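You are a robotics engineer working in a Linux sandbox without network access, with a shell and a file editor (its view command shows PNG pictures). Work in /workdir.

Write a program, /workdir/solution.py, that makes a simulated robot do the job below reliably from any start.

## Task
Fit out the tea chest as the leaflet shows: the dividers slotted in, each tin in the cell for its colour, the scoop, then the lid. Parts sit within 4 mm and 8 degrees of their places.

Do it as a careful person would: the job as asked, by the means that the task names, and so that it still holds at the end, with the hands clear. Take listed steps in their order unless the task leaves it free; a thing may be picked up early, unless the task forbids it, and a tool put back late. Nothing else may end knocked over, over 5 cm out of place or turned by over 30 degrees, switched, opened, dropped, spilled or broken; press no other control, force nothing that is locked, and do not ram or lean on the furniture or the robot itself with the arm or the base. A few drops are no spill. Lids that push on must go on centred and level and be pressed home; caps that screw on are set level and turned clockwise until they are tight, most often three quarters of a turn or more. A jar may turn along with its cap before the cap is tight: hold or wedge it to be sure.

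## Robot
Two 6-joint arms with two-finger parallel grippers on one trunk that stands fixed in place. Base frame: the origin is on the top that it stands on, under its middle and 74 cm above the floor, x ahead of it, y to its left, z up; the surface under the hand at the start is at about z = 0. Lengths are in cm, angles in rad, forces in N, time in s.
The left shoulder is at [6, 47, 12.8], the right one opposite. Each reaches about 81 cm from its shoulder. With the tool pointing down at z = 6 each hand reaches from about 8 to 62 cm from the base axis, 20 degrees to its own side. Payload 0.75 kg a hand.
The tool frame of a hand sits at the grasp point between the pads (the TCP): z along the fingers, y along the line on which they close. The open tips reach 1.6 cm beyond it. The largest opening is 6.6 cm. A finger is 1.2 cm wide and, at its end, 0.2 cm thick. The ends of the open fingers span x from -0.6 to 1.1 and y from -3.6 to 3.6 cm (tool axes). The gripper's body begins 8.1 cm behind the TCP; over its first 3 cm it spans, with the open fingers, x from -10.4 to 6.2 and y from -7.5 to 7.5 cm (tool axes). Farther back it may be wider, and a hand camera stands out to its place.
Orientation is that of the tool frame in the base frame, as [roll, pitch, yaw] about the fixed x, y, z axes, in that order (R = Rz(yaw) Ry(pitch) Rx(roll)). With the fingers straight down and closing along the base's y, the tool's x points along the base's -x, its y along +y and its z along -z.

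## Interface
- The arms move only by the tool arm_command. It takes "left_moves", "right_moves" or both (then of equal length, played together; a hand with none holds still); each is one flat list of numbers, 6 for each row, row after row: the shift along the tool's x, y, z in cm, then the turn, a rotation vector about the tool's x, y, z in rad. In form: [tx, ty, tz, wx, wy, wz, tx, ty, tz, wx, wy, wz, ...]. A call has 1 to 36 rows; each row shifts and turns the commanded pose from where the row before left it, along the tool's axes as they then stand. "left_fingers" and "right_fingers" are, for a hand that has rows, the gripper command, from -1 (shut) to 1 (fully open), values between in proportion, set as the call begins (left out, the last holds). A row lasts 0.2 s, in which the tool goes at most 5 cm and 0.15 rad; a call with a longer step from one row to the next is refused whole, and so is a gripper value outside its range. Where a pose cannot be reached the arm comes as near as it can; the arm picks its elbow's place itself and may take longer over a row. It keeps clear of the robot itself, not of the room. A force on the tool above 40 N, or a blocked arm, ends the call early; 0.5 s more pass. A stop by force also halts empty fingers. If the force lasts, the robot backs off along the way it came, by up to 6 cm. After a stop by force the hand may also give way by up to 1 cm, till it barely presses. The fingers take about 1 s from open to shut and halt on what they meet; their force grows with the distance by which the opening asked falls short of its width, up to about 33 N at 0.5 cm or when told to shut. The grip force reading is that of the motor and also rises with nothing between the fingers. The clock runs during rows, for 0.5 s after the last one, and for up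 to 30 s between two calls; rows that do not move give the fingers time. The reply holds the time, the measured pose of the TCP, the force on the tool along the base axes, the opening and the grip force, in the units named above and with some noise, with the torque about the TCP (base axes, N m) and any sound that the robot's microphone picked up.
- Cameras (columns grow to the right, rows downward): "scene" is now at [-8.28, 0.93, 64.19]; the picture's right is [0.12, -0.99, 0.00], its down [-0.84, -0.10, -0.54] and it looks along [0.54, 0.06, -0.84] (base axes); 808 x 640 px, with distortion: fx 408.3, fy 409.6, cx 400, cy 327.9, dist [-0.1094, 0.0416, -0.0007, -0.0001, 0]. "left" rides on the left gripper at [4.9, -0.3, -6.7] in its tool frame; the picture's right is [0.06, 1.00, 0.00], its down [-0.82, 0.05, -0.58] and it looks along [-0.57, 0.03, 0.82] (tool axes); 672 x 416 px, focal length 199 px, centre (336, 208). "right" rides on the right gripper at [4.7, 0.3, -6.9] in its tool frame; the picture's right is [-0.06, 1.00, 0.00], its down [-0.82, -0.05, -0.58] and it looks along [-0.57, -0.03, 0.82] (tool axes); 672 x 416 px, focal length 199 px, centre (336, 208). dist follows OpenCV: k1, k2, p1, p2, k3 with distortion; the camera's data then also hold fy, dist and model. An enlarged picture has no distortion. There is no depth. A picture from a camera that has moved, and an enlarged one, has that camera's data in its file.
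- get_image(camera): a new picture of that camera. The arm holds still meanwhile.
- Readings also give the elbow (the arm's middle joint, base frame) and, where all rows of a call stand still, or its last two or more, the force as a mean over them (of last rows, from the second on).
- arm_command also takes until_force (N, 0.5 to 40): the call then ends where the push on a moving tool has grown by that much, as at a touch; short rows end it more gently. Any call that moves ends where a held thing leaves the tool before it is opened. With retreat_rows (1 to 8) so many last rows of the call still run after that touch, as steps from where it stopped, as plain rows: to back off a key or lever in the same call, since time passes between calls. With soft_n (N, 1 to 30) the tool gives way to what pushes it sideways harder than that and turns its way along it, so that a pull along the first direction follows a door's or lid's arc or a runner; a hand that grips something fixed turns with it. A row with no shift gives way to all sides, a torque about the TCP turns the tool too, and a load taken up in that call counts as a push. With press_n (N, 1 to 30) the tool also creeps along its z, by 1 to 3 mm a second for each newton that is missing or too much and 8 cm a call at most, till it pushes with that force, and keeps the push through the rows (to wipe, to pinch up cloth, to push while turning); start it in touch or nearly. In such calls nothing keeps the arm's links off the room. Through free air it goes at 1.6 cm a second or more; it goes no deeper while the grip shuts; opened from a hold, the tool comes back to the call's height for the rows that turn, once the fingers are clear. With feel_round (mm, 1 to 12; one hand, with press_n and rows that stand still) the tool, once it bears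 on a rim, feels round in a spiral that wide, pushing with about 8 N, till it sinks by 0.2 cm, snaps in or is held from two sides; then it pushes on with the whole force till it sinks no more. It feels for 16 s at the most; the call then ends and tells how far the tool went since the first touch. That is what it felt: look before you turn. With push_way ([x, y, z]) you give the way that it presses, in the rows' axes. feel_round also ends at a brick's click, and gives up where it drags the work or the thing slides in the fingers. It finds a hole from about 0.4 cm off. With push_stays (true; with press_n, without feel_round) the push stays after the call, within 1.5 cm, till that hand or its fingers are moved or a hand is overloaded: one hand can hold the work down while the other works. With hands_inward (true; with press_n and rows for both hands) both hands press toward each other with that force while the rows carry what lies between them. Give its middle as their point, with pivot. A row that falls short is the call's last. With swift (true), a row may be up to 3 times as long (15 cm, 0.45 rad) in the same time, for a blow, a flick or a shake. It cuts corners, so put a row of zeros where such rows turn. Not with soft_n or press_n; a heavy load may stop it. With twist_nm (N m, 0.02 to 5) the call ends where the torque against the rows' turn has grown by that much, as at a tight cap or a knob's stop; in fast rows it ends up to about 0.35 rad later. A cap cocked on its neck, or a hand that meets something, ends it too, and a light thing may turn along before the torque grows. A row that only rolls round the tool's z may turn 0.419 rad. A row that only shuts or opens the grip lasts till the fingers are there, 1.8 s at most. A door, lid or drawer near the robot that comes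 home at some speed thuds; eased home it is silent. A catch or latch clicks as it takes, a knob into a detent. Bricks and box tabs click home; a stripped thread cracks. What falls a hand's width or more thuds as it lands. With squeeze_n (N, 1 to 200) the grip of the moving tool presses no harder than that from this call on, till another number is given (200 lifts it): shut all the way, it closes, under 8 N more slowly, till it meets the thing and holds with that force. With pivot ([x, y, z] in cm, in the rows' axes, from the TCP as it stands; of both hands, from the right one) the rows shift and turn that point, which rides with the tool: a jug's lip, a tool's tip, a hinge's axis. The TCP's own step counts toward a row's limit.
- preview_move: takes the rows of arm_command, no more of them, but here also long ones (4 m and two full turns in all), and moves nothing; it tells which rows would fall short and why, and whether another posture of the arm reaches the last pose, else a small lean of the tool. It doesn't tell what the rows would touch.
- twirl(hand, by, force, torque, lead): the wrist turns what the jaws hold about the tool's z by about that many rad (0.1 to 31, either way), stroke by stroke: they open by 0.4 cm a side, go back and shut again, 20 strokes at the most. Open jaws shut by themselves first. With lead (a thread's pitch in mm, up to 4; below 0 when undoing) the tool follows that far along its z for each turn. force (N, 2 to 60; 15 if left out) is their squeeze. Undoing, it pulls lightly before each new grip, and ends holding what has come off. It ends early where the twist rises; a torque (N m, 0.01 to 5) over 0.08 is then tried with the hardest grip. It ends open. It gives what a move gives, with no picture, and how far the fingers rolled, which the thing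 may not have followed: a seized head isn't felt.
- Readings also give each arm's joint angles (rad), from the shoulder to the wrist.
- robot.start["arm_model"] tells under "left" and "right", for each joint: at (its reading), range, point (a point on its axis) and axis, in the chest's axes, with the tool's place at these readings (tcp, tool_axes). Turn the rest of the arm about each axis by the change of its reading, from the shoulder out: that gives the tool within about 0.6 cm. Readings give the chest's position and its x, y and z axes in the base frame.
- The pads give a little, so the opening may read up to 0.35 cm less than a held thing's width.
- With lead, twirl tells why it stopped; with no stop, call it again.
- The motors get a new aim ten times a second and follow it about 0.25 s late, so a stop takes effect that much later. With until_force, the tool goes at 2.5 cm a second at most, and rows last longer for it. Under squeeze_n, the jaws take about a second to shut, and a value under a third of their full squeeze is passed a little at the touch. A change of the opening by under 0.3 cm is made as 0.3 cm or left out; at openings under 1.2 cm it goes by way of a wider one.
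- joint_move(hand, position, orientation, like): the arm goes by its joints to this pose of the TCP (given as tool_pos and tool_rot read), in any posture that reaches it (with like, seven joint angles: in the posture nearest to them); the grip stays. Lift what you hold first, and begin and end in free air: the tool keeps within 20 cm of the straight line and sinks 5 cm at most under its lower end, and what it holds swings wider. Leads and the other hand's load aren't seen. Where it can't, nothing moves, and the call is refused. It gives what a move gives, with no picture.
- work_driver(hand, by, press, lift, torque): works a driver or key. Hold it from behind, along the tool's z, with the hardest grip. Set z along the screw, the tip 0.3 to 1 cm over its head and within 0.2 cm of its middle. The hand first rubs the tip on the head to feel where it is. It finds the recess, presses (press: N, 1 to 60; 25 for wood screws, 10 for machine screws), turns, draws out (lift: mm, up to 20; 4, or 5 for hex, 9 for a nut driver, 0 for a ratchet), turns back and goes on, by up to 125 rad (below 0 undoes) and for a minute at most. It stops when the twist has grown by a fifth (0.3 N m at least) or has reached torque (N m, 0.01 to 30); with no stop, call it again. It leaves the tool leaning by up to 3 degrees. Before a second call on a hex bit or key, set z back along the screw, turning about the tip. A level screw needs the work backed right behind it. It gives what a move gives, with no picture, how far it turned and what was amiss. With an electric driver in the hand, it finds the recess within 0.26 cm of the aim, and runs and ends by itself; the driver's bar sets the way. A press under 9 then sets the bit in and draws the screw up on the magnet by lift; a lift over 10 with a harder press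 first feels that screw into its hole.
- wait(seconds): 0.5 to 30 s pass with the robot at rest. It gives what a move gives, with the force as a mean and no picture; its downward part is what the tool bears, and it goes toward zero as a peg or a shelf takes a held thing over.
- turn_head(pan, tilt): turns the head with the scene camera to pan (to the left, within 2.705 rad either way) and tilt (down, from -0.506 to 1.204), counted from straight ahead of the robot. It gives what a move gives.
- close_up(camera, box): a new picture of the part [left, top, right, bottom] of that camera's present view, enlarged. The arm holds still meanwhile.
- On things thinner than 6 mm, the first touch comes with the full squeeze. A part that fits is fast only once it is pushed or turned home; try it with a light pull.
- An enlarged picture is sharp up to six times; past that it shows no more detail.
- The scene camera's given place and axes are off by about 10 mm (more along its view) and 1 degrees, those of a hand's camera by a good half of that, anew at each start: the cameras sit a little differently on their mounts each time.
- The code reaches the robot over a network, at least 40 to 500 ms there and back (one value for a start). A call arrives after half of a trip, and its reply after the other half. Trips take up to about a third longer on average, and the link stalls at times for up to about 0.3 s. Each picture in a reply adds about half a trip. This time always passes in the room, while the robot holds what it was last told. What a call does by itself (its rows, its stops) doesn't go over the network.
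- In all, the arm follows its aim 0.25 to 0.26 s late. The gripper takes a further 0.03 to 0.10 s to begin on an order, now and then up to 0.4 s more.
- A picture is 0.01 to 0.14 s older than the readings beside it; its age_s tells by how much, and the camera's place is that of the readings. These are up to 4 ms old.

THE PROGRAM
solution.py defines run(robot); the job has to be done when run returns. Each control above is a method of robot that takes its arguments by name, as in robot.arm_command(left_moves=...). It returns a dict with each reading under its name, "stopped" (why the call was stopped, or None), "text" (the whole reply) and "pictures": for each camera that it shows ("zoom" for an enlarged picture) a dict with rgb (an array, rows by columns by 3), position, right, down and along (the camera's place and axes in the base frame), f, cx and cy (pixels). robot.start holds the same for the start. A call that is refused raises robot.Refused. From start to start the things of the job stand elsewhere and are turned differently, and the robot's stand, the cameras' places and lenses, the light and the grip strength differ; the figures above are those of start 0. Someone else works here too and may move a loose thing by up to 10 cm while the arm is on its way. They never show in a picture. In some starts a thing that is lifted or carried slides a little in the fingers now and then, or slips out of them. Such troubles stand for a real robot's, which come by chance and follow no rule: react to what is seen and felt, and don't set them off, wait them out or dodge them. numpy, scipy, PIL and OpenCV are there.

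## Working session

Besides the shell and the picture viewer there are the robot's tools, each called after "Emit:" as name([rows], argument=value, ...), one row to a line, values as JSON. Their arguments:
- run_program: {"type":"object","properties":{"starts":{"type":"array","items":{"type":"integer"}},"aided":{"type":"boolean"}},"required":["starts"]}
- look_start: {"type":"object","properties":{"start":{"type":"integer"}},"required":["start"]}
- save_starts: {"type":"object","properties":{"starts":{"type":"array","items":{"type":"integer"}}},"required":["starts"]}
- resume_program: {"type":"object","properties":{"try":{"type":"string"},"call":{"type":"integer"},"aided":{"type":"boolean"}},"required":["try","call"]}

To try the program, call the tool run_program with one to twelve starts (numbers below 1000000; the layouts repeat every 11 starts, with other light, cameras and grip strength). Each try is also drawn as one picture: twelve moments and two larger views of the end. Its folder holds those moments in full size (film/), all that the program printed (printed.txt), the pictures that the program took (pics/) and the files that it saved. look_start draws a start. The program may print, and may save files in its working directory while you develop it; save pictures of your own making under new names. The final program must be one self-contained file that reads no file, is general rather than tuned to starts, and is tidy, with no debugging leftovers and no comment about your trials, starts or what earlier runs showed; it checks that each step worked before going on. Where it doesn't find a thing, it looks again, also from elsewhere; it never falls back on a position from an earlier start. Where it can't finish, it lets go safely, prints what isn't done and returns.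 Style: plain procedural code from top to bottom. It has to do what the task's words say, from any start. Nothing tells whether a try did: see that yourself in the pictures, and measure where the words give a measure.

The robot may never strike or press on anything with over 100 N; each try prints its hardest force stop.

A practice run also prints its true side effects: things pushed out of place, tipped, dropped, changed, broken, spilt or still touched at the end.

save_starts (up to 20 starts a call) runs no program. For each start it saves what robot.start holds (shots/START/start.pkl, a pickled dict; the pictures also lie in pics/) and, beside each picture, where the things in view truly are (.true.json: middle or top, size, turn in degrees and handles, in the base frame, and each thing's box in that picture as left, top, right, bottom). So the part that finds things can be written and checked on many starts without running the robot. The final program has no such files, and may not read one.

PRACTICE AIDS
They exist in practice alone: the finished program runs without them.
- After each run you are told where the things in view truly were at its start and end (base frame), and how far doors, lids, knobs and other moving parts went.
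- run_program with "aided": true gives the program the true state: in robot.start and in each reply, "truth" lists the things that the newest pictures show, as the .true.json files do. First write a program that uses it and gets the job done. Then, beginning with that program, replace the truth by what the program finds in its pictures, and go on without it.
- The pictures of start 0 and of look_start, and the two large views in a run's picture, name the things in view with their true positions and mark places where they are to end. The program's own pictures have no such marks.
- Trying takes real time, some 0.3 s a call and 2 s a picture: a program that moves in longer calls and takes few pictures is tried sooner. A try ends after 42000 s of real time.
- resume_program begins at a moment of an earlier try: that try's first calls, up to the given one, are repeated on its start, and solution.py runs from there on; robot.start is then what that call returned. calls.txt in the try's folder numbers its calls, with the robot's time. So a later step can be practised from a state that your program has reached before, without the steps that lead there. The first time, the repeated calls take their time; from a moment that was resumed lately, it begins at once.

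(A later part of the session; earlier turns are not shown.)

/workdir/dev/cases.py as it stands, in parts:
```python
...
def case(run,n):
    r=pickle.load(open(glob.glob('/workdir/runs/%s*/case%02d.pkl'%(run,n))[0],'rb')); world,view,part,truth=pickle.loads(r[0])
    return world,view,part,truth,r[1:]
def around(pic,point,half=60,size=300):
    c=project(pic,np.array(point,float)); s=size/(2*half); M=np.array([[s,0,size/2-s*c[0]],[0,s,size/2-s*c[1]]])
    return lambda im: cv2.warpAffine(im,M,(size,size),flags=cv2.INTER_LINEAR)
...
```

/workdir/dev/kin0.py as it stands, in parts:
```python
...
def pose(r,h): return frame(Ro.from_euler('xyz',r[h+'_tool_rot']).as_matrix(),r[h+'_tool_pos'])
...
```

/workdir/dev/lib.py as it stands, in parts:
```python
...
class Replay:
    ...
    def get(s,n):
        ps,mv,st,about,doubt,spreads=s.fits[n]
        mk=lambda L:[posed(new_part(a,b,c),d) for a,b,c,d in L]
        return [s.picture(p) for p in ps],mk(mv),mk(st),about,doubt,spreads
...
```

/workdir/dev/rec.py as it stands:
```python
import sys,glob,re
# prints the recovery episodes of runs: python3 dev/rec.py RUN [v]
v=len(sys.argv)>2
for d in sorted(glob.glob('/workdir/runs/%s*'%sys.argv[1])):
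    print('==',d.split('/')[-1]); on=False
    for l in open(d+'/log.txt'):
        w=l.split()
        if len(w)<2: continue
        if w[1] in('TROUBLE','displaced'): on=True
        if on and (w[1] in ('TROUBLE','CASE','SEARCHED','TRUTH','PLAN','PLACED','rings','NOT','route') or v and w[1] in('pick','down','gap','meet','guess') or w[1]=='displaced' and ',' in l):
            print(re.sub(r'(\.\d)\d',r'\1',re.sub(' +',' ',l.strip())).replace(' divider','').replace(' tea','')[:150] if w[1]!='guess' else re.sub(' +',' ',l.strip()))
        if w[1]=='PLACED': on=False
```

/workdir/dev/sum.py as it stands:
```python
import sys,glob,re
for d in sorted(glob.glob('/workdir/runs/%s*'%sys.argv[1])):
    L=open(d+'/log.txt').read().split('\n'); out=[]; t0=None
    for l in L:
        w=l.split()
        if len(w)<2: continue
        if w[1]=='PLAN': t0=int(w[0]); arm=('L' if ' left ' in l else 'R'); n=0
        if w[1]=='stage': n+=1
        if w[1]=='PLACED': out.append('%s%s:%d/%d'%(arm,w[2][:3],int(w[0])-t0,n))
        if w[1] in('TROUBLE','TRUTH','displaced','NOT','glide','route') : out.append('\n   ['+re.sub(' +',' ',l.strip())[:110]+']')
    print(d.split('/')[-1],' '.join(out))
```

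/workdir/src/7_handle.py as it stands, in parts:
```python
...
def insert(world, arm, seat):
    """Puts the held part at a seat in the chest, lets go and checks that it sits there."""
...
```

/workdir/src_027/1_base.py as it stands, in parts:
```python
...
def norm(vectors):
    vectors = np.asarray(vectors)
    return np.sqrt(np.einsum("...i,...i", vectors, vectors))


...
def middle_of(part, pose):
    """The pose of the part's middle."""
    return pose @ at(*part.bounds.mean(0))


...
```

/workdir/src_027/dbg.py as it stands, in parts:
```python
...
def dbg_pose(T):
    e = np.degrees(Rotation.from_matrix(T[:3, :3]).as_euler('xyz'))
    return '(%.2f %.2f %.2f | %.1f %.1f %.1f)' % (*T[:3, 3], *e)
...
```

Emit:
run_program(starts=[51,38,39,41,43], aided=true)

```text
start 51: the program ran to its end; ended at 846 s after 723 calls; force stops 0; side effects: none; picture: runs/028_start51/film.png
truly, at the start (base frame, cm): short divider middle [45.4, -19.9, 2.9], turned -7.0 degrees; short divider middle [44.9, -24.2, 2.9], turned -7.0 degrees; short divider middle [44.3, -28.6, 2.9], turned -7.0 degrees; short divider middle [43.7, -32.9, 2.9], turned -7.0 degrees; long divider middle [46.4, 0.9, 2.9], turned -79.0 degrees; black tea tin middle [50.6, 31.5, 3.1], turned -126.0 degrees; green tea tin middle [13.2, 30.6, 3.1], turned 23.0 degrees; red tea tin middle [32.7, 21.6, 3.1], turned 5.0 degrees; yellow tea tin middle [17.0, -2.8, 3.1], turned 126.0 degrees; blue tea tin middle [38.9, 32.7, 3.1], turned 141.0 degrees; white tea tin middle [6.6, 10.7, 3.1], turned 36.0 degrees; purple tea tin middle [26.1, 23.2, 3.1], turned 170.0 degrees; orange tea tin middle [40.9, 43.9, 3.1], turned 119.0 degrees; tea scoop middle [44.4, -14.0, 1.0],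 turned -90.0 degrees; chest lid middle [25.7, -34.9, 2.7], turned -67.0 degrees; tea chest middle [30.5, 0.0, 3.0], turned -90.0 degrees
truly, at the end (base frame, cm): short divider middle [30.5, 7.8, 2.7], turned 0.0 degrees; short divider middle [30.5, 2.6, 2.7], turned 0.0 degrees; short divider middle [30.5, -2.6, 2.7], turned 0.0 degrees; short divider middle [30.5, -7.8, 2.7], turned 0.0 degrees; long divider middle [30.5, 2.2, 2.7], turned -90.0 degrees; black tea tin middle [33.1, 10.5, 4.1], turned -156.0 degrees; green tea tin middle [33.3, 5.2, 4.1], turned 57.0 degrees; red tea tin middle [33.2, 0.0, 4.1], turned 7.0 degrees; yellow tea tin middle [33.1, -5.1, 4.1], turned 82.0 degrees; blue tea tin middle [27.8, 10.4, 4.1], turned 125.0 degrees; white tea tin middle [27.9, 5.2, 4.1], turned 66.0 degrees; purple tea tin middle [27.9, 0.0, 4.1], turned 169.0 degrees; orange tea tin middle [28.0, -5.1, 4.1], turned 89.0 degrees; tea scoop middle [30.4, -10.4, 2.0], turned -92.0 degrees; chest lid middle [30.5, 0.0, 7.7], turned 90.0 degrees; divider stand middle [44.6, -26.3, 1.2], turned -99.0 degrees
trying again: the green tin is not where it was

start 38: the program ran to its end; ended at 1604 s after 1061 calls; force stops 0; side effects: none; picture: runs/028_start38/film.png
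truly, at the start (base frame, cm): short divider middle [41.4, -13.3, 2.9], turned 22.0 degrees; short divider middle [43.0, -17.4, 2.9], turned 22.0 degrees; short divider middle [44.7, -21.5, 2.9], turned 22.0 degrees; short divider middle [46.3, -25.5, 2.9], turned 22.0 degrees; long divider middle [44.5, 12.1, 2.9], turned -102.0 degrees; black tea tin middle [28.9, 51.0, 3.1], turned 69.0 degrees; green tea tin middle [52.2, 41.2, 3.1], turned 28.0 degrees; red tea tin middle [45.9, 29.5, 3.1], turned 122.0 degrees; yellow tea tin middle [38.2, 29.8, 3.1], turned -77.0 degrees; blue tea tin middle [11.2, 15.7, 3.1], turned -139.0 degrees; white tea tin middle [29.3, 35.9, 3.1], turned -55.0 degrees; purple tea tin middle [21.2, 50.0, 3.1], turned -98.0 degrees; orange tea tin middle [44.3, 41.7, 3.1], turned 83.0 degrees; tea scoop middle [43.6, -3.2, 1.0], turned -93.0 degrees; chest lid middle [19.7, -22.3, 2.7], turned 81.0 degrees; tea chest middle [30.5, 10.0, 3.0], turned -90.0 degrees
truly, at the end (base frame, cm): short divider middle [30.6, 2.3, 2.7], turned 0.0 degrees; short divider middle [30.5, 7.6, 2.7], turned 0.0 degrees; short divider middle [30.5, 12.8, 2.7], turned 0.0 degrees; short divider middle [30.5, 17.9, 2.7], turned 0.0 degrees; long divider middle [30.6, 12.3, 2.7], turned -90.0 degrees; black tea tin middle [33.1, 20.7, 4.1], turned 13.0 degrees; green tea tin middle [33.2, 15.3, 4.1], turned 54.0 degrees; red tea tin middle [33.4, 10.4, 4.1], turned 102.0 degrees; yellow tea tin middle [33.2, 5.2, 4.1], turned -79.0 degrees; blue tea tin middle [28.0, 20.6, 4.1], turned -109.0 degrees; white tea tin middle [27.8, 15.3, 4.1], turned -69.0 degrees; purple tea tin middle [28.1, 10.1, 4.1], turned 116.0 degrees; orange tea tin middle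 [28.2, 5.0, 4.1], turned -48.0 degrees; tea scoop middle [30.3, -0.2, 2.0], turned -90.0 degrees; chest lid middle [30.6, 10.1, 7.7], turned 90.0 degrees; divider stand middle [43.9, -19.7, 1.2], turned -69.0 degrees
trying again: scripted drop of the short divider in travel
the short divider has slipped out of the fingers
trying again: the fingers met something beside the short divider
trying again: scripted drop of the short divider in travel
the short divider has slipped out of the fingers
trying again: the fingers met something beside the short divider
trying again: scripted drop of the long divider in hover
the long divider has slipped out of the fingers
trying again: scripted drop of the green tin in hover
the green tin has slipped out of the fingers
trying again: scripted drop of the orange tin in travel
the orange tin has slipped out of the fingers
trying again: scripted drop of the purple tin in travel
the purple tin has slipped out of the fingers
trying again: scripted drop of the scoop in hover
the scoop has slipped out of the fingers
trying again: no hand can take the scoop to its place
trying again: scripted drop of the lid in travel
the lid has slipped out of the fingers
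trying again: the lid is not where it was

start 39: the program ran to its end; ended at 354 s after 237 calls; force stops 0; side effects: none; picture: runs/028_start39/film.png
truly, at the start (base frame, cm): short divider middle [43.7, -23.5, 2.9], turned 7.0 degrees; short divider middle [44.2, -27.9, 2.9], turned 7.0 degrees; short divider middle [44.7, -32.3, 2.9], turned 7.0 degrees; short divider middle [45.2, -36.7, 2.9], turned 7.0 degrees; long divider middle [46.0, 1.6, 2.9], turned -83.0 degrees; black tea tin middle [30.7, 35.8, 3.1], turned -98.0 degrees; green tea tin middle [20.3, 36.4, 3.1], turned -31.0 degrees; red tea tin middle [32.2, 25.3, 3.1], turned 126.0 degrees; yellow tea tin middle [58.5, 21.6, 3.1], turned 169.0 degrees; blue tea tin middle [43.4, 27.0, 3.1], turned 85.0 degrees; white tea tin middle [45.8, 19.0, 3.1], turned -131.0 degrees; purple tea tin middle [18.0, 8.8, 3.1], turned -180.0 degrees; orange tea tin middle [41.3, 45.5, 3.1], turned -65.0 degrees; tea scoop middle [45.2, -14.1, 1.0], turned -82.0 degrees; chest lid middle [22.6, -24.4, 2.7], turned 1.0 degrees; tea chest middle [30.5, 0.0, 3.0], turned -90.0 degrees
truly, at the end (base frame, cm): short divider middle [30.6, 7.8, 2.7], turned 0.0 degrees; short divider middle [42.0, -0.2, 2.6], turned -129.0 degrees; short divider middle [44.7, -32.3, 2.9], turned 7.0 degrees; short divider middle [45.2, -36.7, 2.9], turned 7.0 degrees; long divider middle [46.1, 1.6, 2.9], turned -83.0 degrees; black tea tin middle [30.7, 35.8, 3.1], turned -98.0 degrees; green tea tin middle [20.3, 36.4, 3.1], turned -31.0 degrees; red tea tin middle [32.2, 25.3, 3.1], turned 126.0 degrees; yellow tea tin middle [58.5, 21.6, 3.1], turned 169.0 degrees; blue tea tin middle [43.4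, 27.0, 3.1], turned 85.0 degrees; white tea tin middle [45.8, 19.0, 3.1], turned -131.0 degrees; purple tea tin middle [18.0, 8.8, 3.1], turned -180.0 degrees; orange tea tin middle [41.3, 45.5, 3.1], turned -65.0 degrees; tea scoop middle [45.2, -14.1, 1.0], turned -82.0 degrees; chest lid middle [22.6, -24.4, 2.7], turned 1.0 degrees; divider stand middle [44.4, -30.1, 1.2], turned -83.0 degrees
trying again: scripted drop of the short divider in travel
the short divider has slipped out of the fingers
trying again: the fingers missed the short divider
trying again: the short divider is not where it was
trying again: the short divider is not where it was
trying again: the fingers met something beside the short divider
giving up: the short divider could not be put in its place
not in place: short divider, short divider, short divider, long divider, yellow tin, red tin, green tin, black tin, orange tin, purple tin, white tin, blue tin, scoop, lid

start 41: the program ran to its end; ended at 1455 s after 865 calls; force stops 2, the hardest at 52 N; side effects: none; picture: runs/028_start41/film.png
truly, at the start (base frame, cm): short divider middle [42.5, -28.9, 2.9], turned -14.0 degrees; short divider middle [41.4, -33.2, 2.9], turned -14.0 degrees; short divider middle [40.4, -37.5, 2.9], turned -14.0 degrees; short divider middle [39.4, -41.7, 2.9], turned -14.0 degrees; long divider middle [42.4, -2.2, 2.9], turned -98.0 degrees; black tea tin middle [48.7, 24.3, 3.1], turned 62.0 degrees; green tea tin middle [26.5, 41.5, 3.1], turned -97.0 degrees; red tea tin middle [11.0, 7.0, 3.1], turned -66.0 degrees; yellow tea tin middle [35.5, 17.3, 3.1], turned 39.0 degrees; blue tea tin middle [6.2, 28.4, 3.1], turned -76.0 degrees; white tea tin middle [37.0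, 27.9, 3.1], turned 166.0 degrees; purple tea tin middle [23.0, 19.2, 3.1], turned 75.0 degrees; orange tea tin middle [10.0, 21.1, 3.1], turned -175.0 degrees; tea scoop middle [38.0, -19.6, 1.0], turned -107.0 degrees; chest lid middle [17.9, -27.7, 2.7], turned -1.0 degrees; tea chest middle [25.5, -5.0, 3.0], turned -90.0 degrees
truly, at the end (base frame, cm): short divider middle [25.6, -12.7, 2.7], turned 0.0 degrees; short divider middle [25.6, -7.4, 2.7], turned 0.0 degrees; short divider middle [25.6, -2.2, 2.7], turned 0.0 degrees; short divider middle [25.6, 3.0, 2.7], turned 0.0 degrees; long divider middle [25.6, -2.7, 2.7], turned -90.0 degrees; black tea tin middle [28.2, 5.5, 4.1], turned -10.0 degrees; green tea tin middle [28.1, 0.2, 4.1], turned -126.0 degrees; red tea tin middle [28.2, -4.9, 4.1], turned -21.0 degrees; yellow tea tin middle [28.1, -10.2, 4.1], turned 52.0 degrees; blue tea tin middle [23.1, 5.4, 4.1], turned -172.0 degrees; white tea tin middle [22.9, 0.3, 4.1], turned 152.0 degrees; purple tea tin middle [22.8, -4.7, 4.1], turned 91.0 degrees; orange tea tin middle [23.3, -9.8, 4.1], turned -123.0 degrees; tea scoop middle [25.1, -14.6, 2.0], turned -91.0 degrees; chest lid middle [17.9, -27.7, 2.7], turned -1.0 degrees; divider stand middle [40.8, -35.5, 1.2], turned -105.0 degrees
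trying again: scripted drop of the short divider in mouth
the short divider has slipped out of the fingers
trying again: scripted drop of the short divider in travel
the short divider has slipped out of the fingers
trying again: no hand can take the short divider to its place
trying again: scripted drop of the long divider in mouth
the long divider has slipped out of the fingers
trying again: stopped in row 5 (left hand): the held thing left the tool; the commanded pose is now the measured one
the green tin has slipped out of the fingers
trying again: scripted drop of the black tin in mouth
the black tin has slipped out of the fingers
trying again: scripted drop of the blue tin in travel
the blue tin has slipped out of the fingers
trying again: scripted drop of the scoop in hover
the scoop has slipped out of the fingers
trying again: the fingers met something beside the scoop
trying again: stopped (right hand): the force on the tool passed its limit at 52 N (the readings are from after the stop); the commanded pose is now the measured one
trying again: stopped (right hand): the force on the tool passed its limit at 51 N (the readings are from after the stop); the commanded pose is now the measured one
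trying again: the fingers met something beside the scoop
giving up: the scoop could not be put in its place
not in place: scoop, lid

start 43: the program ran to its end; ended at 1107 s after 880 calls; force stops 0; side effects: none; picture: runs/028_start43/film.png
truly, at the start (base frame, cm): short divider middle [44.0, -25.2, 2.9], turned -19.0 degrees; short divider middle [42.5, -29.4, 2.9], turned -19.0 degrees; short divider middle [41.1, -33.5, 2.9], turned -19.0 degrees; short divider middle [39.7, -37.7, 2.9], turned -19.0 degrees; long divider middle [46.0, 5.8, 2.9], turned -99.0 degrees; black tea tin middle [27.0, 21.1, 3.1], turned 26.0 degrees; green tea tin middle [23.1, 44.0, 3.1], turned -73.0 degrees; red tea tin middle [11.9, 4.3, 3.1], turned -117.0 degrees; yellow tea tin middle [40.3, 23.6, 3.1], turned -58.0 degrees; blue tea tin middle [50.5, 29.8, 3.1], turned -85.0 degrees; white tea tin middle [20.7, 32.8, 3.1], turned 88.0 degrees; purple tea tin middle [58.9, 30.1, 3.1], turned -150.0 degrees; orange tea tin middle [37.8, 40.3, 3.1], turned -60.0 degrees; tea scoop middle [45.4, -10.8, 1.0], turned -93.0 degrees; chest lid middle [18.7, -27.1, 2.7], turned 0.0 degrees; tea chest middle [30.5, 0.0, 3.0], turned -90.0 degrees
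truly, at the end (base frame, cm): short divider middle [30.6, 8.1, 2.7], turned -1.0 degrees; short divider middle [30.5, 2.9, 2.7], turned -1.0 degrees; short divider middle [30.5, -2.3, 2.7], turned -1.0 degrees; short divider middle [30.4, -7.5, 2.7], turned 179.0 degrees; long divider middle [30.5, 2.5, 2.7], turned -91.0 degrees; black tea tin middle [33.3, 10.6, 4.1], turned 29.0 degrees; green tea tin middle [33.2, 5.5, 4.1], turned -101.0 degrees; red tea tin middle [33.2, 0.2, 4.1], turned -102.0 degrees; yellow tea tin middle [33.0, -4.9, 4.1], turned -59.0 degrees; blue tea tin middle [28.0, 10.7, 4.1], turned -116.0 degrees; white tea tin middle [28.1, 5.6, 4.1], turned 94.0 degrees; purple tea tin middle [27.9, 0.3, 4.1], turned 173.0 degrees; orange tea tin middle [27.8, -4.6, 4.1], turned -78.0 degrees; tea scoop middle [30.3, -10.1, 2.0], turned -89.0 degrees; chest lid middle [30.5, 0.3, 7.7], turned 89.0 degrees; divider stand middle [41.8, -31.6, 1.2], turned -111.0 degrees
trying again: scripted drop of the short divider in mouth
the short divider has slipped out of the fingers
trying again: scripted drop of the short divider in hover
the short divider has slipped out of the fingers
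trying again: scripted drop of the long divider in mouth
the long divider has slipped out of the fingers
trying again: scripted drop of the green tin in hover
the green tin has slipped out of the fingers
trying again: scripted drop of the black tin in travel
the black tin has slipped out of the fingers
trying again: stopped in row 14 (left hand): the held thing left the tool; the commanded pose is now the measured one
the white tin has slipped out of the fingers
trying again: scripted drop of the white tin in hover
the white tin has slipped out of the fingers
trying again: scripted drop of the scoop in hover
the scoop has slipped out of the fingers
trying again: scripted drop of the lid in hover
the lid has slipped out of the fingers
```

```bash
cd /workdir && python3 dev/sum.py 028_start51; awk '/PLAN long/{f=1} /PLACED long/{f=0} f' runs/028_start51/log.txt | grep -E "stage|again|seen" | sed 's/  */ /g' | cut -c1-150; awk '/PLAN scoop/{f=1} f' runs/028_start41/log.txt | grep -v " fit " | sed 's/  */ /g' | cut -c1-170 | grep -v guess
```

```text
028_start51 
   [115 TROUBLE again short divider [ 0.07 0.06 -0.32 0.05 -0.02 0.36]] Rsho:71/5 Rsho:39/2 Rsho:42/2 Rsho:39/2 Llon:43/3 Ryel:40/2 Lred:43/2 
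   [452 TROUBLE the green tin is not where it was] 
   [459 displaced ['green tin']] 
   [459 TRUTH green tea tin [10.4, 25.2, 3.1] 19.0 0] Lgre:47/2 Lbla:42/2 Lora:44/2 Lpur:37/2 Lwhi:35/2 Lblu:39/2 Rsco:44/2 Rlid:38/1
 322 seen error [-0.01 0.27 -0.12 -0.06 0.26 0.19] grip (-2.78 0.04 3.62 | 179.9 9.6 -0.2)
 325 seen error [-0.02 0.01 -0.22 0.04 0.01 -0.13] grip (-2.79 0.03 3.61 | -180.0 9.5 -0.1)
 327 stage 3.8 felt [-0.1 -0.09 0.1 0.02 -0.08 0.03] seen [-0.11 -0.06 0.02 0.01 -0.06 0. ] force [0.3, -0.1, 1.0]
 330 stage 2.3 felt [-0.11 -0.1 0.01 -0.03 -0.1 -0.02] seen [-0.09 -0.1 -0.03 -0.03 -0.09 -0.08] force [1.6, -0.7, 1.9]
 332 stage 1.0 felt [-0.2 -0.15 0.05 -0.03 -0.15 -0.01] seen [-0.1 -0.1 0.01 0.02 -0.09 -0.03] force [-0.3, 0.0, 3.2]
 1217 PLAN scoop right cost 1.64 hold (-2.10 0.00 2.20 | 180.0 0.0 180.0) 3.4 to (0.00 -10.42 1.00 | 0.0 0.0 0.0) 0.2s
 1228 pick error [-0.04 0. 0.07] [0.19 0.07 0.05] at [ 38.12 -19.87] dz 0.19
 1229 down error [-0.02 0.02 -0.02] [0.13 0.05 0.06] force [0.9, 0.9, 1.7]
 1231 gap 1.27 force 33.1 grip (-2.00 -0.00 2.10 | -179.8 -0.2 -179.8)
 1240 TROUBLE scripted drop of the scoop in hover
 1243 back away left 6.59 None
 1243 back away right 0.0 scoop
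 1248 displaced ['scoop']
 1248 CASE 11 scoop [('(26.19 -14.76 4.46 | 104.6 -41.6 168.0)', 0.8)]
 1264 SEARCHED scoop (24.87 -15.29 1.92 | 0.0 0.8 -1.7) askew None q 0.87
 1264 TRUTH tea scoop [24.9, -15.2, 2.0] -90.0 0
 1264 PLAN scoop right cost 4.17 hold (-2.10 0.00 2.20 | 180.0 0.0 180.0) 2.2 to (0.00 -10.42 1.00 | 0.0 0.0 0.0) 0.3s
 1285 pick error [-0.02 0.08 0.03] [ 1.05 -0.78 0.44] at [ 24.79 -14.9 ] dz -0.00
 1288 down error [-0.19 0.85 -1.52] [-1.83 -0.62 -0.01] force [-4.4, -10.1, 30.7]
 1288 TROUBLE the fingers met something beside the scoop
 1290 back away left 6.59 None
 1290 back away right 2.13 None
 1299 displaced ['scoop']
 1299 CASE 12 scoop [('(25.45 -14.60 3.49 | 101.7 -24.3 170.6)', 0.78)]
 1315 SEARCHED scoop (24.96 -14.72 2.19 | 0.9 -2.3 -1.9) askew None q 0.76
 1315 TRUTH tea scoop [25.1, -14.8, 2.0] -91.0 0
 1315 PLAN scoop right cost 4.80 hold (-2.62 0.00 2.11 | 180.0 18.9 180.0) 3.4 to (0.00 -10.42 1.00 | 0.0 0.0 0.0) 0.4s
 1337 pick error [ 0.02 -0.07 0.14] [-0.33 -0.09 0.36] at [ 25.02 -14.56] dz -0.01
 1340 TROUBLE stopped (right hand): the force on the tool passed its limit at 52 N (the readings are from after the stop); the commanded pose is now the measured one
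 1343 back away left 6.59 None
 1343 back away right 3.17 None
 1351 displaced ['scoop']
 1351 CASE 13 scoop [('(23.86 -14.03 5.44 | 28.1 -71.4 53.5)', 0.8)]
 1367 SEARCHED scoop (25.27 -14.64 2.04 | -0.3 -0.4 -1.1) askew None q 0.76
 1367 TRUTH tea scoop [25.1, -14.6, 2.0] -91.0 0
 1367 PLAN scoop right cost 6.80 hold (-2.95 0.00 1.96 | 180.0 32.1 180.0) 3.4 to (0.00 -10.42 1.00 | 0.0 0.0 0.0) 0.4s
 1389 pick error [ 0.1 0.12 -0.02] [0.67 0.25 0.36] at [ 25.1 -14.79] dz -0.16
 1392 TROUBLE stopped (right hand): the force on the tool passed its limit at 51 N (the readings are from after the stop); the commanded pose is now the measured one
 1395 back away left 6.59 None
 1395 back away right 3.04 None
 1402 displaced ['scoop']
 1402 CASE 14 scoop [('(22.94 -13.91 5.42 | -14.6 -72.4 97.8)', 0.8)]
 1419 SEARCHED scoop (25.19 -14.61 2.13 | 0.7 -0.1 -1.8) askew None q 0.76
 1419 TRUTH tea scoop [25.1, -14.6, 2.0] -91.0 0
 1419 PLAN scoop right cost 4.66 hold (-2.10 0.00 2.20 | 180.0 0.0 180.0) 2.2 to (0.00 -10.42 1.00 | 0.0 0.0 0.0) 0.4s
 1441 pick error [0.01 0.16 0.11] [ 0.96 -0.1 0.81] at [ 25.02 -14.54] dz -0.01
 1444 down error [-0.05 -0. -1.16] [-0.31 -0.08 -0.38] force [-4.8, -12.2, 29.7]
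 1444 TROUBLE the fingers met something beside the scoop
 1447 back away left 6.59 None
 1447 back away right 2.03 None
```

```bash
cd /workdir && cat src/6_plan.py
```

```text
# ---------------------------------------------------------------- choosing hand and grasp

# For each kind of part: its width between the fingers, their opening to take it and to let it go,
# and the turns about its upright that leave it the same.
WIDTH = {"short": 0.4, "long": 0.4, "tin": 4.4, "scoop": 1.3, "lid": 2.36}
TAKE = {"short": 2.6, "long": 3.0, "tin": 6.2, "scoop": 3.4, "lid": 5.0}
LEAVE = {"short": 1.8, "long": 1.8, "tin": 5.1, "scoop": 2.0, "lid": 4.5}
TURNS = {"short": (0, np.pi), "long": (0,), "tin": np.arange(24) * np.pi / 12, "scoop": (0,), "lid": (0, np.pi)}
RISE = {"short": 6, "long": 6, "tin": 8, "scoop": 8, "lid": 4}  # the hand's way up from the part's seat


def new_grasp(hold, width, opening, cost=0.0, turn=0.0, press=0.0):
    """hold is the hand's pose in the part's frame; press is how far beyond it the hand aims."""
    return SimpleNamespace(hold=hold, width=width, opening=opening, cost=cost, turn=turn, press=press)


def holds_for(part):
    """Poses of the hand in which it can seat the part, each with a cost for its lean."""
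    spots = {"short": [(-0.95, 1.9, 0), (-2.7, 1.9, 0)], "tin": [(0, 4.3, 0)],
             "long": [(x, 1.9, yaw) for x in (-LONG_SEAT, 5.2 - LONG_SEAT) for yaw in (0, np.pi)],
             "scoop": [(-2.1, 0.6, yaw) for yaw in (0, np.pi)],
             "lid": [(0, 3.6, yaw) for yaw in np.arange(12) * np.pi / 12]}[part.kind]
    best = 0.17 if part.kind == "short" else 0
    holds = [(4 * (lean - best) ** 2 + 0.3 * abs(x) * (part.kind == "short"), downward(x, 0, z, yaw, lean) @ at(z=-1.6))
             for x, z, yaw in spots for lean in (0, 0.17, -0.17, 0.33, -0.33, 0.45, 0.56)]
    return sorted(holds, key=lambda option: option[0])


def turned(part, hold, *openings):
    """All grasps that come to the same as this hold; the first opening is the best."""
    return [new_grasp(at(yaw=turn) @ hold, WIDTH[part.kind], opening, index, turn)
            for index, opening in enumerate(openings) for turn in TURNS[part.kind]]


def rescue_grasps(part):
    """Grasps from all round that serve to pick a fallen part up."""
    ends = {"short": (-4.5, -3.6, -2.2, 0, 2.2, 3.6, 4.5), "long": (-9.5, -7.2, -2.2, 3, 8, 10)}.get(part.kind, ())
    lines = [((x, 0, 1.7), way, width, depth) for x in ends
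             for way, width, depth in (((0, 1, 0), 0.4, 0.1), ((0, 0, 1), 3.4, 0.7), ((0, 0, 1), 3.4, 0))]
    if part.kind == "tin":
        lines = [((0, 0, z), at(yaw=yaw)[:3, 0], 4.4, 0.8) for z in (1.6, 3.1) for yaw in np.arange(12) * np.pi / 12]
        lines.append(((0, 0, 3.1), (0, 0, 1), 6.15, 0.5))
    if part.kind == "scoop":
        lines = [((2.65, 0, 1), (0, 1, 0), 3.3, 0.4), ((2.65, 0, 1), (0, 0, 1), 1.9, 0.6)]
    grasps, palm = [], grid((-2.5, 0, 2.5), (0,), (-5, -7, -9))
    for middle, way, width, depth in lines:
        for angle, side in grid(np.arange(16) * np.pi / 8, (1, -1)):
            along = rot(angle * np.array(way)) @ ([1, 0, 0] if way[2] else [0, 0, 1])
            hold = frame(np.c_[side * np.cross(way, along), side * np.array(way), along], middle) @ at(z=depth - 1.6)
            if distance(posed(part, at()), apply(hold, palm)).min() > 1:
                for opening in {min(width + 1.8, OPEN), min(width + 0.9, OPEN)}:
                    cost = (opening < width + 1) + (depth == 0)
                    grasps.append(new_grasp(hold, width, opening, cost, press=0.45 * (depth == 0)))
    return grasps


def backed_off(hand, by):
    """A pose of the hand further up, by the way that keeps a part between the fingers."""
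    return at(*by * unit([0, 0, 1] - hand[2, 1] * hand[:3, 1])) @ hand


def strain(q):
    return 0.06 * q[5] ** 2 + 0.2 * q[3] ** 2 + 4 * max(q[4] - 1.9, 0)


def posture_cost(arm, pose, rise):
    """How awkward the arm is at a pose and on the way up from it; also its joint angles there."""
    q = joints_for(arm, pose, bend=0.5) if pose[2, 2] < -0.6 else None
    above = None if q is None else joints_for(arm, backed_off(pose, rise), q, 0.36)
    if above is None:
        return np.inf, q
    return 4 * max(1 - above[2], 0) ** 2 + strain(q), q


def easiest(world, arm, part, pose, grasps, rise, count=1):
    """The few grasps that cost least with the part at a pose, each with its cost."""
    options, best = [(*posture_cost(arm, pose @ grasp.hold, rise), grasp) for grasp in grasps], []
    for cost, q, grasp in sorted(options, key=lambda option: option[0] + option[2].cost):
        if cost + grasp.cost >= (best[-1][0] if len(best) == count else np.inf):
            break
        hand = at(z=grasp.press / 2) @ pose @ grasp.hold
        fingers, *closing = (room_around(world, apply(hand, hand_points(gap)[0]), [part])
                             for gap in np.linspace(grasp.opening, grasp.width + 0.3, 3))
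        if min(fingers, *closing) < (0.03 if world.tries < 2 else -0.12):
            continue
        above = joints_for(arm, backed_off(hand_pose(arm, q), 9), q)
        body = min(room_for(world, arm, joints, grasp.opening, [part])[1] for joints in (q, above) if joints is not None)
        if body > 0.4:
            cost += grasp.cost + 3 * max(0.6 - fingers, 0) + 0.5 * max(2.5 - body, 0)
            best = sorted(best + [(cost, grasp)], key=lambda option: option[0])[:count]
    return best


def choose(world, part, start, goal):
    """The easiest way for one hand to move the part between two poses, or None."""
    tight = LEAVE[part.kind] + 0.2
    openings = (tight,) if part.base is world.chest else (TAKE[part.kind], tight)[:1 + part.askew]
    best = SimpleNamespace(cost=np.inf)
    for arm in world.arms:
        for cost, hold in holds_for(part):
            if cost >= best.cost:
                break
            for leaving, leave in easiest(world, arm, part, goal, turned(part, hold, LEAVE[part.kind]), RISE[part.kind]):
                grasps = turned(part, hold, *openings) if cost + leaving < best.cost else []
                for taking, take in easiest(world, arm, part, start, grasps, 4.5):
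                    if cost + leaving + taking < best.cost:
                        best = SimpleNamespace(cost=cost + leaving + taking, picker=arm, placer=arm, grasp=take,
                                               turn=at(yaw=leave.turn - take.turn))
    return best if best.cost < np.inf else None


def at_ease(world, arm, part, hand):
    """Whether the hand can come to a pose in the air from behind, with room and with its joints well within reach."""
    for back in (0, 9):
        q = joints_for(arm, hand @ at(z=-back), bend=0.7)
        if q is None or q[4] < 0.5 or strain(q) > 1 or np.abs(q - arm.limits).min() < 0.2:
            return False
        if min(room_for(world, arm, q, OPEN, [part])) < 2.5:
            return False
    return True


def meeting_poses(world, part, move):
    """A few poses of the part in the air where both hands reach their holds, best before a plain background."""
    holds = [move.grasp.hold if arm is move.picker else move.take.hold for arm in world.arms]
    left, right = (hold[:3, 2] for hold in holds)
    across, up = unit(right - left), -unit(left + right)
    centred = frame([np.cross(across, up), across, up], [0, 0, 0]) @ at(*-np.mean(holds, 0)[:3, 3])
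    steps, found = grid((0, -1, 1), (0, -1, 1, -2, 2), (0, 1), (0, -1, 1), (0, -1, 1, -2, 2), (0, -1, 1, -2, 2)), []
    alike = [other for other in others_than(world, part) if other.colour == part.colour]
    for step in steps[np.argsort(norm(steps), kind="stable")][:600]:
        pose = twist([28, 0, 17, 0, 0, 0] + step * [7, 8, 6, 0.25, 0.35, 0.4]) @ centred
        corners = corners_of(part, pose)
        if corners[:, 2].min() > SAFE_LEVEL and all(at_ease(world, arm, part, pose @ hold) for arm, hold in zip(world.arms, holds)):
            eye = apply(pose @ move.take.hold @ at(z=-4), move.placer.eye[:3, 3])
            rays = unit(np.linspace(corners, corners[::-1], 5).reshape(-1, 3) - eye)
            found.append(((cast(alike, eye, rays)[2] >= 0).mean(), pose))
            if len(found) == 20 or sum(share == 0 for share, _ in found) == 3:
                break
    return [pose for _, pose in sorted(found, key=lambda option: option[0])[:3]]


def choose_handover(world, part, start, goal):
    """A way for one hand to pick the part up as it lies and for the other to take it on from there, or None."""
    pairs, rescues = [], rescue_grasps(part)
    for picker, placer in (world.arms, world.arms[::-1]):
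        picks = easiest(world, picker, part, start, rescues, 4.5, 8)
        for cost, hold in holds_for(part) if picks else ():
            for leaving, leave in easiest(world, placer, part, goal, turned(part, hold, LEAVE[part.kind]), RISE[part.kind]):
                for take in turned(part, hold, TAKE[part.kind]):
                    for picking, grasp in picks:
                        angle = np.arccos(np.clip(grasp.hold[:3, 2] @ take.hold[:3, 2], -1, 1))
                        if 1.1 < angle < 2.5:
                            pairs.append(SimpleNamespace(cost=cost + leaving + picking + (angle - 1.7) ** 2, picker=picker,
                                                         placer=placer, grasp=grasp, take=take,
                                                         turn=at(yaw=leave.turn - take.turn)))
    points, tries = surface_of(hand_part(TAKE[part.kind]), 1.0)[0], 0
    for move in sorted(pairs, key=lambda pair: pair.cost):
        gaps = distance(posed(hand_part(move.grasp.opening), move.grasp.hold), apply(move.take.hold, points))
        if (gaps > np.clip(0.8 - 0.3 * points[:, 2], 0.8, 3)).all() and tries < 12:
            move.meetings, tries = meeting_poses(world, part, move), tries + 1
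            if move.meetings:
                return move
    return None


def free_spots(world, part, lie):
    """Places on the table with room for the part, lying this way up."""
    points = apply(lie, grid(*[np.linspace(low, high, 7) for low, high in part.bounds.T])) * [1, 1, 0] + [0, 0, 2.5]
    places = grid((14, 19, 24, 30, 36, 42), (0, -6, 6, -12, 12, -24, 24, -36, 36), (0,), (0, np.pi / 2))
    return [at(*place) @ lie for place in sorted(places, key=lambda place: abs(place[1]) > 12)
            if room_around(world, apply(at(*place), points), [part]) > 2.4]


def choose_clearing(world, part):
    """A way to take a fallen part from among other things and lay it down in the open, or None."""
    lie, rescues = levelled(part, part.pose), rescue_grasps(part)
    spots = free_spots(world, part, at(*-middle_of(part, lie)[:2, 3]) @ lie)
    picks = [(cost, arm, grasp) for arm in world.arms for cost, grasp in easiest(world, arm, part, part.pose, rescues, 4.5, 4)]
    for cost, arm, grasp in sorted(picks, key=lambda option: option[0]):
        for spot in spots:
            if easiest(world, arm, part, at(z=0.5) @ spot, [grasp], 4.5):
                return SimpleNamespace(cost=cost + 1.5, picker=arm, placer=arm, grasp=grasp, base=None, spot=spot)
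    return None


def choose_route(world, part, seat, method):
    """A move of the part to its seat in the chest, or else to where the other hand reaches it; or None."""
    goal, moves = world.chest.pose @ seat, []
    stops = [(base, spot) for base, spot in seats_for(world, part) if base is world.chest and part.kind == "short"]
    stops += [(None, spot) for spot in free_spots(world, part, at()) if part.kind not in ("short", "long")]
    for base, spot in [(world.chest, seat)] + stops:
        middle = spot if base is None else base.pose @ spot
        if spot is not seat and norm((middle - part.pose)[:3, 3]) < 1:
            continue
        first = method(world, part, part.pose, middle)
        second = first and (spot is seat or choose(world, part, middle, goal))
        if second:
            first.base, first.spot = base, spot @ first.turn
            if spot is seat:
                return first
            moves.append((first.cost + second.cost, first))
        if len(moves) == 3 or method is choose and not can_take(world, part):
            break
    return min(moves, key=lambda option: option[0])[1] if moves else None


def plan(world, part, seat):
    """The next move of the part toward its seat in the chest."""
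    for arm in world.arms:
        arm.drift, arm.sure = np.eye(4), False
    moves = [choose_route(world, part, seat, choose)]
    if moves[0] is None:
        moves = [choose_route(world, part, seat, choose_handover)]
        if part.askew or room_around(world, corners_of(part, part.pose) * [1, 1, 0] + [0, 0, 2.5], [part]) < 2:
            moves.append(choose_clearing(world, part))
    if not any(moves):
        raise Trouble("no hand can take the %s to its place" % part.name)
    return min(filter(None, moves), key=lambda move: move.cost)


def can_take(world, part):
    """Whether a hand can grasp the part, as it lies, in a way that lets it seat the part."""
    return any(easiest(world, arm, part, part.pose, turned(part, hold, LEAVE[part.kind] + 0.2), 4.5)
               for _, hold in holds_for(part) for arm in world.arms)
```

```bash
cd /workdir && for d in runs/0*; do [ -f $d/log.txt ] && awk -v d=${d#runs/} '/PLAN|^ *[0-9]+ (pick|insert) /{p=$3" "$4; ph="lift"; t=$1} / gap /{ph="gripped"; t=$1} /seen error/{ph="lineup"} / stage /{ph="stage"} /held thing left/{r=$0; sub(/.*stopped/,"",r); sub(/:.*/,"",r); print d, p, ph, $1-t"s", r}' $d/log.txt; done; grep -l "held thing left" runs/0*/printed.txt | wc -l; ls -d runs/0* | wc -l
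```

```text
020_start2 short divider lineup 45s  (right hand)
021_start24 lid right gripped 5s  in row 5 (right hand)
021_start31 purple tin gripped 4s  in row 7 (left hand)
022_start35 scoop right gripped 2s  in row 6 (right hand)
023_start39 short divider gripped 8s  in row 18 (right hand)
025_start41 short divider lineup 65s  (right hand)
027_start47 yellow tin gripped 5s  in row 5 (left hand)
027_start47 white tin gripped 6s  in row 6 (left hand)
028_start41 green tin gripped 5s  in row 5 (left hand)
028_start43 white tin gripped 5s  in row 14 (left hand)
9
82
```

```bash
cd /workdir && python3 dev/rec.py 028_start39 v | grep -v guess | cut -c1-170; python3 dev/rec.py 028_start38 v | grep -v guess | grep -B6 -A1 -E "met something|no hand|not where" | cut -c1-150; cat dev/v2.py
```

```text
== 028_start39
155 TROUBLE scripted drop of the short in travel
163 displaced ['rest', 'short']
163 CASE 1 short [('(39.2 2.4 4.9 | 35.4 -28.4 -159.6)', 0.7)]
163 SEARCHED short (39.2 2.2 4.5 | 30.2 -23.5 -153.4) askew None q 0.7
163 PLAN short left cost 0.4 hold (1.2 -0.0 3.4 | 180.0 9.7 -0.0) 2.6 to (0.0 2.6 1.0 | 0.0 0.0 -180.0) 0.2s
182 pick error [-0.1 0.1 0.0] [-0.4 0.0 0.1] at [39.5 0.7] dz -0.0
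184 down error [ 0.0 0.0 -0. ] [-0.0 -0.1 0.1] force [-3.2, 3.2, 1.0]
185 gap 0.0 force 18.5 grip (-0.6 0.0 3.6 | 179.8 10.0 -0.4)
189 TROUBLE the fingers missed the short
199 CASE 2 short [('(39.0 2.1 4.6 | -40.0 36.6 14.5)', 0.7)]
199 CASE 3 short [('(42.8 -30.9 3.8 | -0.7 9.3 3.2)', 0.6)]
220 CASE 4 short [('(38.7 1.6 4.6 | 38.6 -41.3 -167.9)', 0.6)]
220 SEARCHED short (39.2 2.3 4.7 | 143.9 38.8 15.2) askew None q 0.6
220 PLAN short right HANDOVER cost 0.5 hold (-5.8 0.0 1.1 | 0.0 -67.5 180.0) 2.2 to (0.0 2.6 1.0 | 0.0 0.0 0.0) 3.4s
245 pick error [0.3 0.2 0.4] [-0.1 1.0 0.2] at [40.1 3.8] dz -0.0
249 TROUBLE the short is not where it was
259 CASE 5 short [('(39.0 2.0 4.4 | -41.2 38.0 14.3)', 0.7)]
259 SEARCHED short (39.4 2.7 5.0 | -32.7 30.0 22.0) askew None q 0.8
259 PLAN short left cost 0.5 hold (-1.2 0.0 3.4 | 180.0 9.7 180.0) 2.6 to (0.0 2.6 1.0 | 0.0 0.0 0.0) 0.2s
273 TROUBLE the short is not where it was
283 CASE 6 short [('(39.2 2.4 4.9 | -35.6 27.8 21.0)', 0.7)]
283 CASE 7 short [('(39.1 1.8 4.4 | -33.0 37.5 15.4)', 0.6)]
283 CASE 8 short [('(42.8 -31.0 3.4 | -6.5 -6.7 -175.9)', 0.6)]
308 SEARCHED short (39.1 2.2 4.6 | -146.7 -34.0 -160.6) askew None q 0.6
308 PLAN short right HANDOVER cost 0.5 hold (4.9 0.0 1.1 | 0.0 -67.5 0.0) 2.2 to (0.0 2.6 1.0 | 0.0 0.0 -180.0) 3.2s
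329 pick error [0.1 0.2 0.1] [ 0.7 0.2 -0.3] at [40.2 3.6] dz -0.1
332 pick error [0.0 0.1 0.2] [ 0.3 0.7 -0.5] at [40.1 3.4] dz -0.1
335 pick error [ 0.1 -0.3 0.1] [-1.0 -0.2 -0.1] at [40. 3.6] dz -0.1
338 pick error [ 0. -0.2 0.0] [-1.0 -0.1 -0.1] at [39.8 3.6] dz -0.1
341 pick error [-0.0 -0.2 -0.0] [-1.6 -0.2 -0.8 ] at [39.8 3.5] dz -0.2
343 down error [-0.3 0.0 -0.4] [-0.3 -0.5 0.1 ] force [-0.9, 1.0, 5.6]
343 TROUBLE the fingers met something beside the short
208 CASE 1 short [('(43.4 -14.8 3.7 | -53.8 -5.5 27.8)', 0.7)]
224 SEARCHED short (44.8 -14.5 2.1 | -62.4 0.4 20.7) askew None q 0.9
224 TRUTH short [44.5, -14.3, 2.1] 21.0 64
224 PLAN short right HANDOVER cost 2.2 hold (4.5 -1.6 1.7 | 90.0 0.0 180.0) 5.2 to (0.0 2.6 1.0 | 0.0 0.0 0.0) 2.1s
244 pick error [ 0.0 -0.2 0.0] [-0.0 0.1 0.0] at [ 45.3 -15.9] dz 0.5
246 down error [0.1 0.2 0.5] [-0.2 0.4 -0.0] force [0.2, 0.5, 1.8]
246 TROUBLE the fingers met something beside the short
256 CASE 2 short [('(43.4 -14.8 3.7 | -52.9 -4.5 26.0)', 0.7)]
--
437 CASE 3 short [('(30.8 -0.0 3.5 | 88.2 20.9 7.5)', 1.0)]
455 SEARCHED short (30.8 -0.0 3.2 | -88.2 22.0 6.2) askew None q 0.9
455 TRUTH short [30.3, 0.1, 3.3] -173.0 88
455 PLAN short right HANDOVER cost 3.8 hold (-4.2 -1.4 1.7 | 90.0 0.0 157.5) 4.3 to (0.0 -7.8 1.0 | 0.0 0.0 -180.0) 5.4s
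478 pick error [-0.0 -0.0 0.1] [-0.1 -0.0 0.0] at [30.9 -1.7] dz 0.0
480 down error [-0.1 -0.0 -0.6] [-0.5 -0.2 0.1 ] force [-1.0, -3.5, 13.7]
480 TROUBLE the fingers met something beside the short
491 CASE 4 short [('(30.7 -0.0 3.5 | 93.2 21.2 7.3)', 1.0)]
--
1181 gap 4.3 force 33.1 grip (1.3 -0.0 5.7 | 166.7 13.1 -46.5)
1222 PLACED purple tin q 0.6 (0.1 0.1 0.0 | -0.5 -0.8 0.0)
1335 TROUBLE scripted drop of the scoop in hover
1342 CASE 13 scoop [('(29.6 -0.1 5.3 | -81.5 -90.0 0.0)', 0.8)]
1358 SEARCHED scoop (30.8 -0.3 1.7 | -177.6 -5.5 -0.6) askew None q 0.6
1358 TRUTH scoop [30.3, -0.2, 2.0] -90.0 0
1358 TROUBLE no hand can take the scoop to its place
1378 CASE 14 scoop [('(29.6 -0.1 5.3 | -88.2 -90.0 0.0)', 0.8)]
--
1466 CASE 17 lid [('(18.4 -3.9 14.0 | 74.2 0.0 20.5)', 0.7)]
1466 CASE 18 lid [('(18.4 -3.9 14.0 | -74.2 -0.2 -160.2)', 0.4)]
1466 CASE 19 lid [('(18.2 -4.0 14.0 | -74.1 0.9 -159.6)', 0.4)]
1466 SEARCHED lid (18.7 -3.7 14.2 | -73.8 0.8 -159.8) askew None q 0.4
1466 TRUTH chest lid [26.5, -8.0, 5.1] 21.0 25
1466 PLAN lid right cost 1.2 hold (-0.1 -0.6 5.0 | 180.0 25.8 -105.0) 5.0 to (0.0 0.0 5.0 | 0.0 0.0 0.0) 1.5s
1500 TROUBLE the lid is not where it was
1512 CASE 20 lid [('(26.2 -6.8 3.6 | -176.8 25.6 -66.8)', 0.8)]
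import sys; sys.path.insert(0,'/workdir/dev')
from cases import *
rows=[]
for a in sys.argv[1:]:
    run,n=a.split(':'); w,v,p,t,rest=case(run,int(n)); pics,pose,ch=rest
    known=[middle_of(o,o.pose)[:3,3] for o in w.parts if o is not p and o.kind==p.kind and o.pose is not None]
    t=[x for x in t if not any(norm(k-x['centre'])<1.5 for k in known)]; m=np.array(t[0]['centre']); out=[]
    for i,pic in enumerate([v.picture]+pics):
        if i==1: set_pose(w,w.chest,ch)
        e=evidence_for(w,pic,p,i==0); half=10*pic.focal/norm(m-pic.pose[:3,3])
        im=grey(e.area/2+.5); im[...,0]=np.maximum(im[...,0],grey((e.edges-.2)*2.5)[...,0])
        out.append(around(pic,m,half,220)(im))
    while len(out)<4: out.append(0*out[0])
    rows.append(np.hstack(out))
cv2.imwrite('/tmp/v.png',np.vstack(rows)[...,::-1])
```

```bash
cd /workdir && cat dev/cases.py; python3 - <<'E'
import sys; sys.path.insert(0,'/workdir/dev')
from cases import *
rows=[]
for n in (1,5):
    w,v,p,t,rest=case('028_start39',n); pics,pose,ch=rest
    m=np.array([41,1,3.]); out=[]
    print(n,len(pics),dbg_pose(middle_of(p,pose)),[ (x['centre'],x.get('yaw'),x.get('tilt')) for x in t], dbg_pose(w.rest.pose))
    for pic in [v.picture]+pics:
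        half=13*pic.focal/norm(m-pic.pose[:3,3]); out.append(around(pic,m,half,330)(pic.rgb))
    while len(out)<2: out.append(0*out[0])
    rows.append(np.hstack(out[:2]))
cv2.imwrite('/tmp/v.png',np.hstack(rows)[...,::-1])
E
```

```text
import sys,warnings; warnings.simplefilter('ignore'); sys.path.insert(0,'/workdir/dev')
from lib import *
def case(run,n):
    r=pickle.load(open(glob.glob('/workdir/runs/%s*/case%02d.pkl'%(run,n))[0],'rb')); world,view,part,truth=pickle.loads(r[0])
    return world,view,part,truth,r[1:]
def around(pic,point,half=60,size=300):
    c=project(pic,np.array(point,float)); s=size/(2*half); M=np.array([[s,0,size/2-s*c[0]],[0,s,size/2-s*c[1]]])
    return lambda im: cv2.warpAffine(im,M,(size,size),flags=cv2.INTER_LINEAR)
def grey(v): return np.dstack([np.clip(v*255,0,255).astype(np.uint8)]*3)
def tilt_of(p,pose): return np.degrees(np.arccos(np.clip(pose[2,2],-1,1)))
def stage1(run,n,top=7):
    w,v,p,t,_=case(run,n); w.fixtures[0]=posed(new_part('robot','robot','black',[s for s in w.fixtures[0].solids if s[1][1,2]<40]),at())
    t0=time.time(); e=evidence_for(w,v,p); sh=shape_of(p); poses=likely_poses(w,e,p,sh)
    def sc(pose): m=middle_of(p,pose)[None]; return pose_scores(e,sh,m[:,:3,:3],m[:,:3,3])[0]
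    poses=sorted(poses[:top]+[b.pose@s for b,s in seats_for(w,p)],key=sc,reverse=True)
    known=[middle_of(o,o.pose)[:3,3] for o in w.parts if o is not p and o.kind==p.kind and o.pose is not None]
    t=[x for x in t if not any(norm(k-x['centre'])<1.2 for k in known)]
    if not t: print(run,n,p.name,'no truth'); return w,v,p,e,poses,None
    c=np.array(t[0]['centre'])+np.r_[w.chest.pose[:2,3]-[30.5,5*round(w.chest.pose[1,3]/5)],0]
    print(run[-7:],n,p.name[:9],c,t[0]['tilt'],'|',' '.join('%.2f:%.1f/%.0f'%(sc(g),norm(middle_of(p,g)[:3,3]-c),tilt_of(p,g)) for g in poses[:top]),'%.0fs'%(time.time()-t0))
    return w,v,p,e,poses,c
1 1 (39.29 2.25 4.51 | 30.2 -23.5 -153.4) [([30.6, 7.8, 2.7], 0.0, 0), ([42.0, -0.2, 2.6], -129.0, 72), ([44.7, -32.3, 2.9], 7.0, 0), ([45.2, -36.7, 2.9], 7.0, 0)] (45.49 2.12 0.00 | 0.0 0.0 97.5)
5 1 (39.47 2.71 5.04 | -32.7 30.0 22.0) [([30.6, 7.8, 2.7], 0.0, 0), ([42.0, -0.2, 2.6], -129.0, 72), ([44.7, -32.3, 2.9], 7.0, 0), ([45.2, -36.7, 2.9], 7.0, 0)] (45.49 2.12 0.00 | 0.0 0.0 97.5)
```

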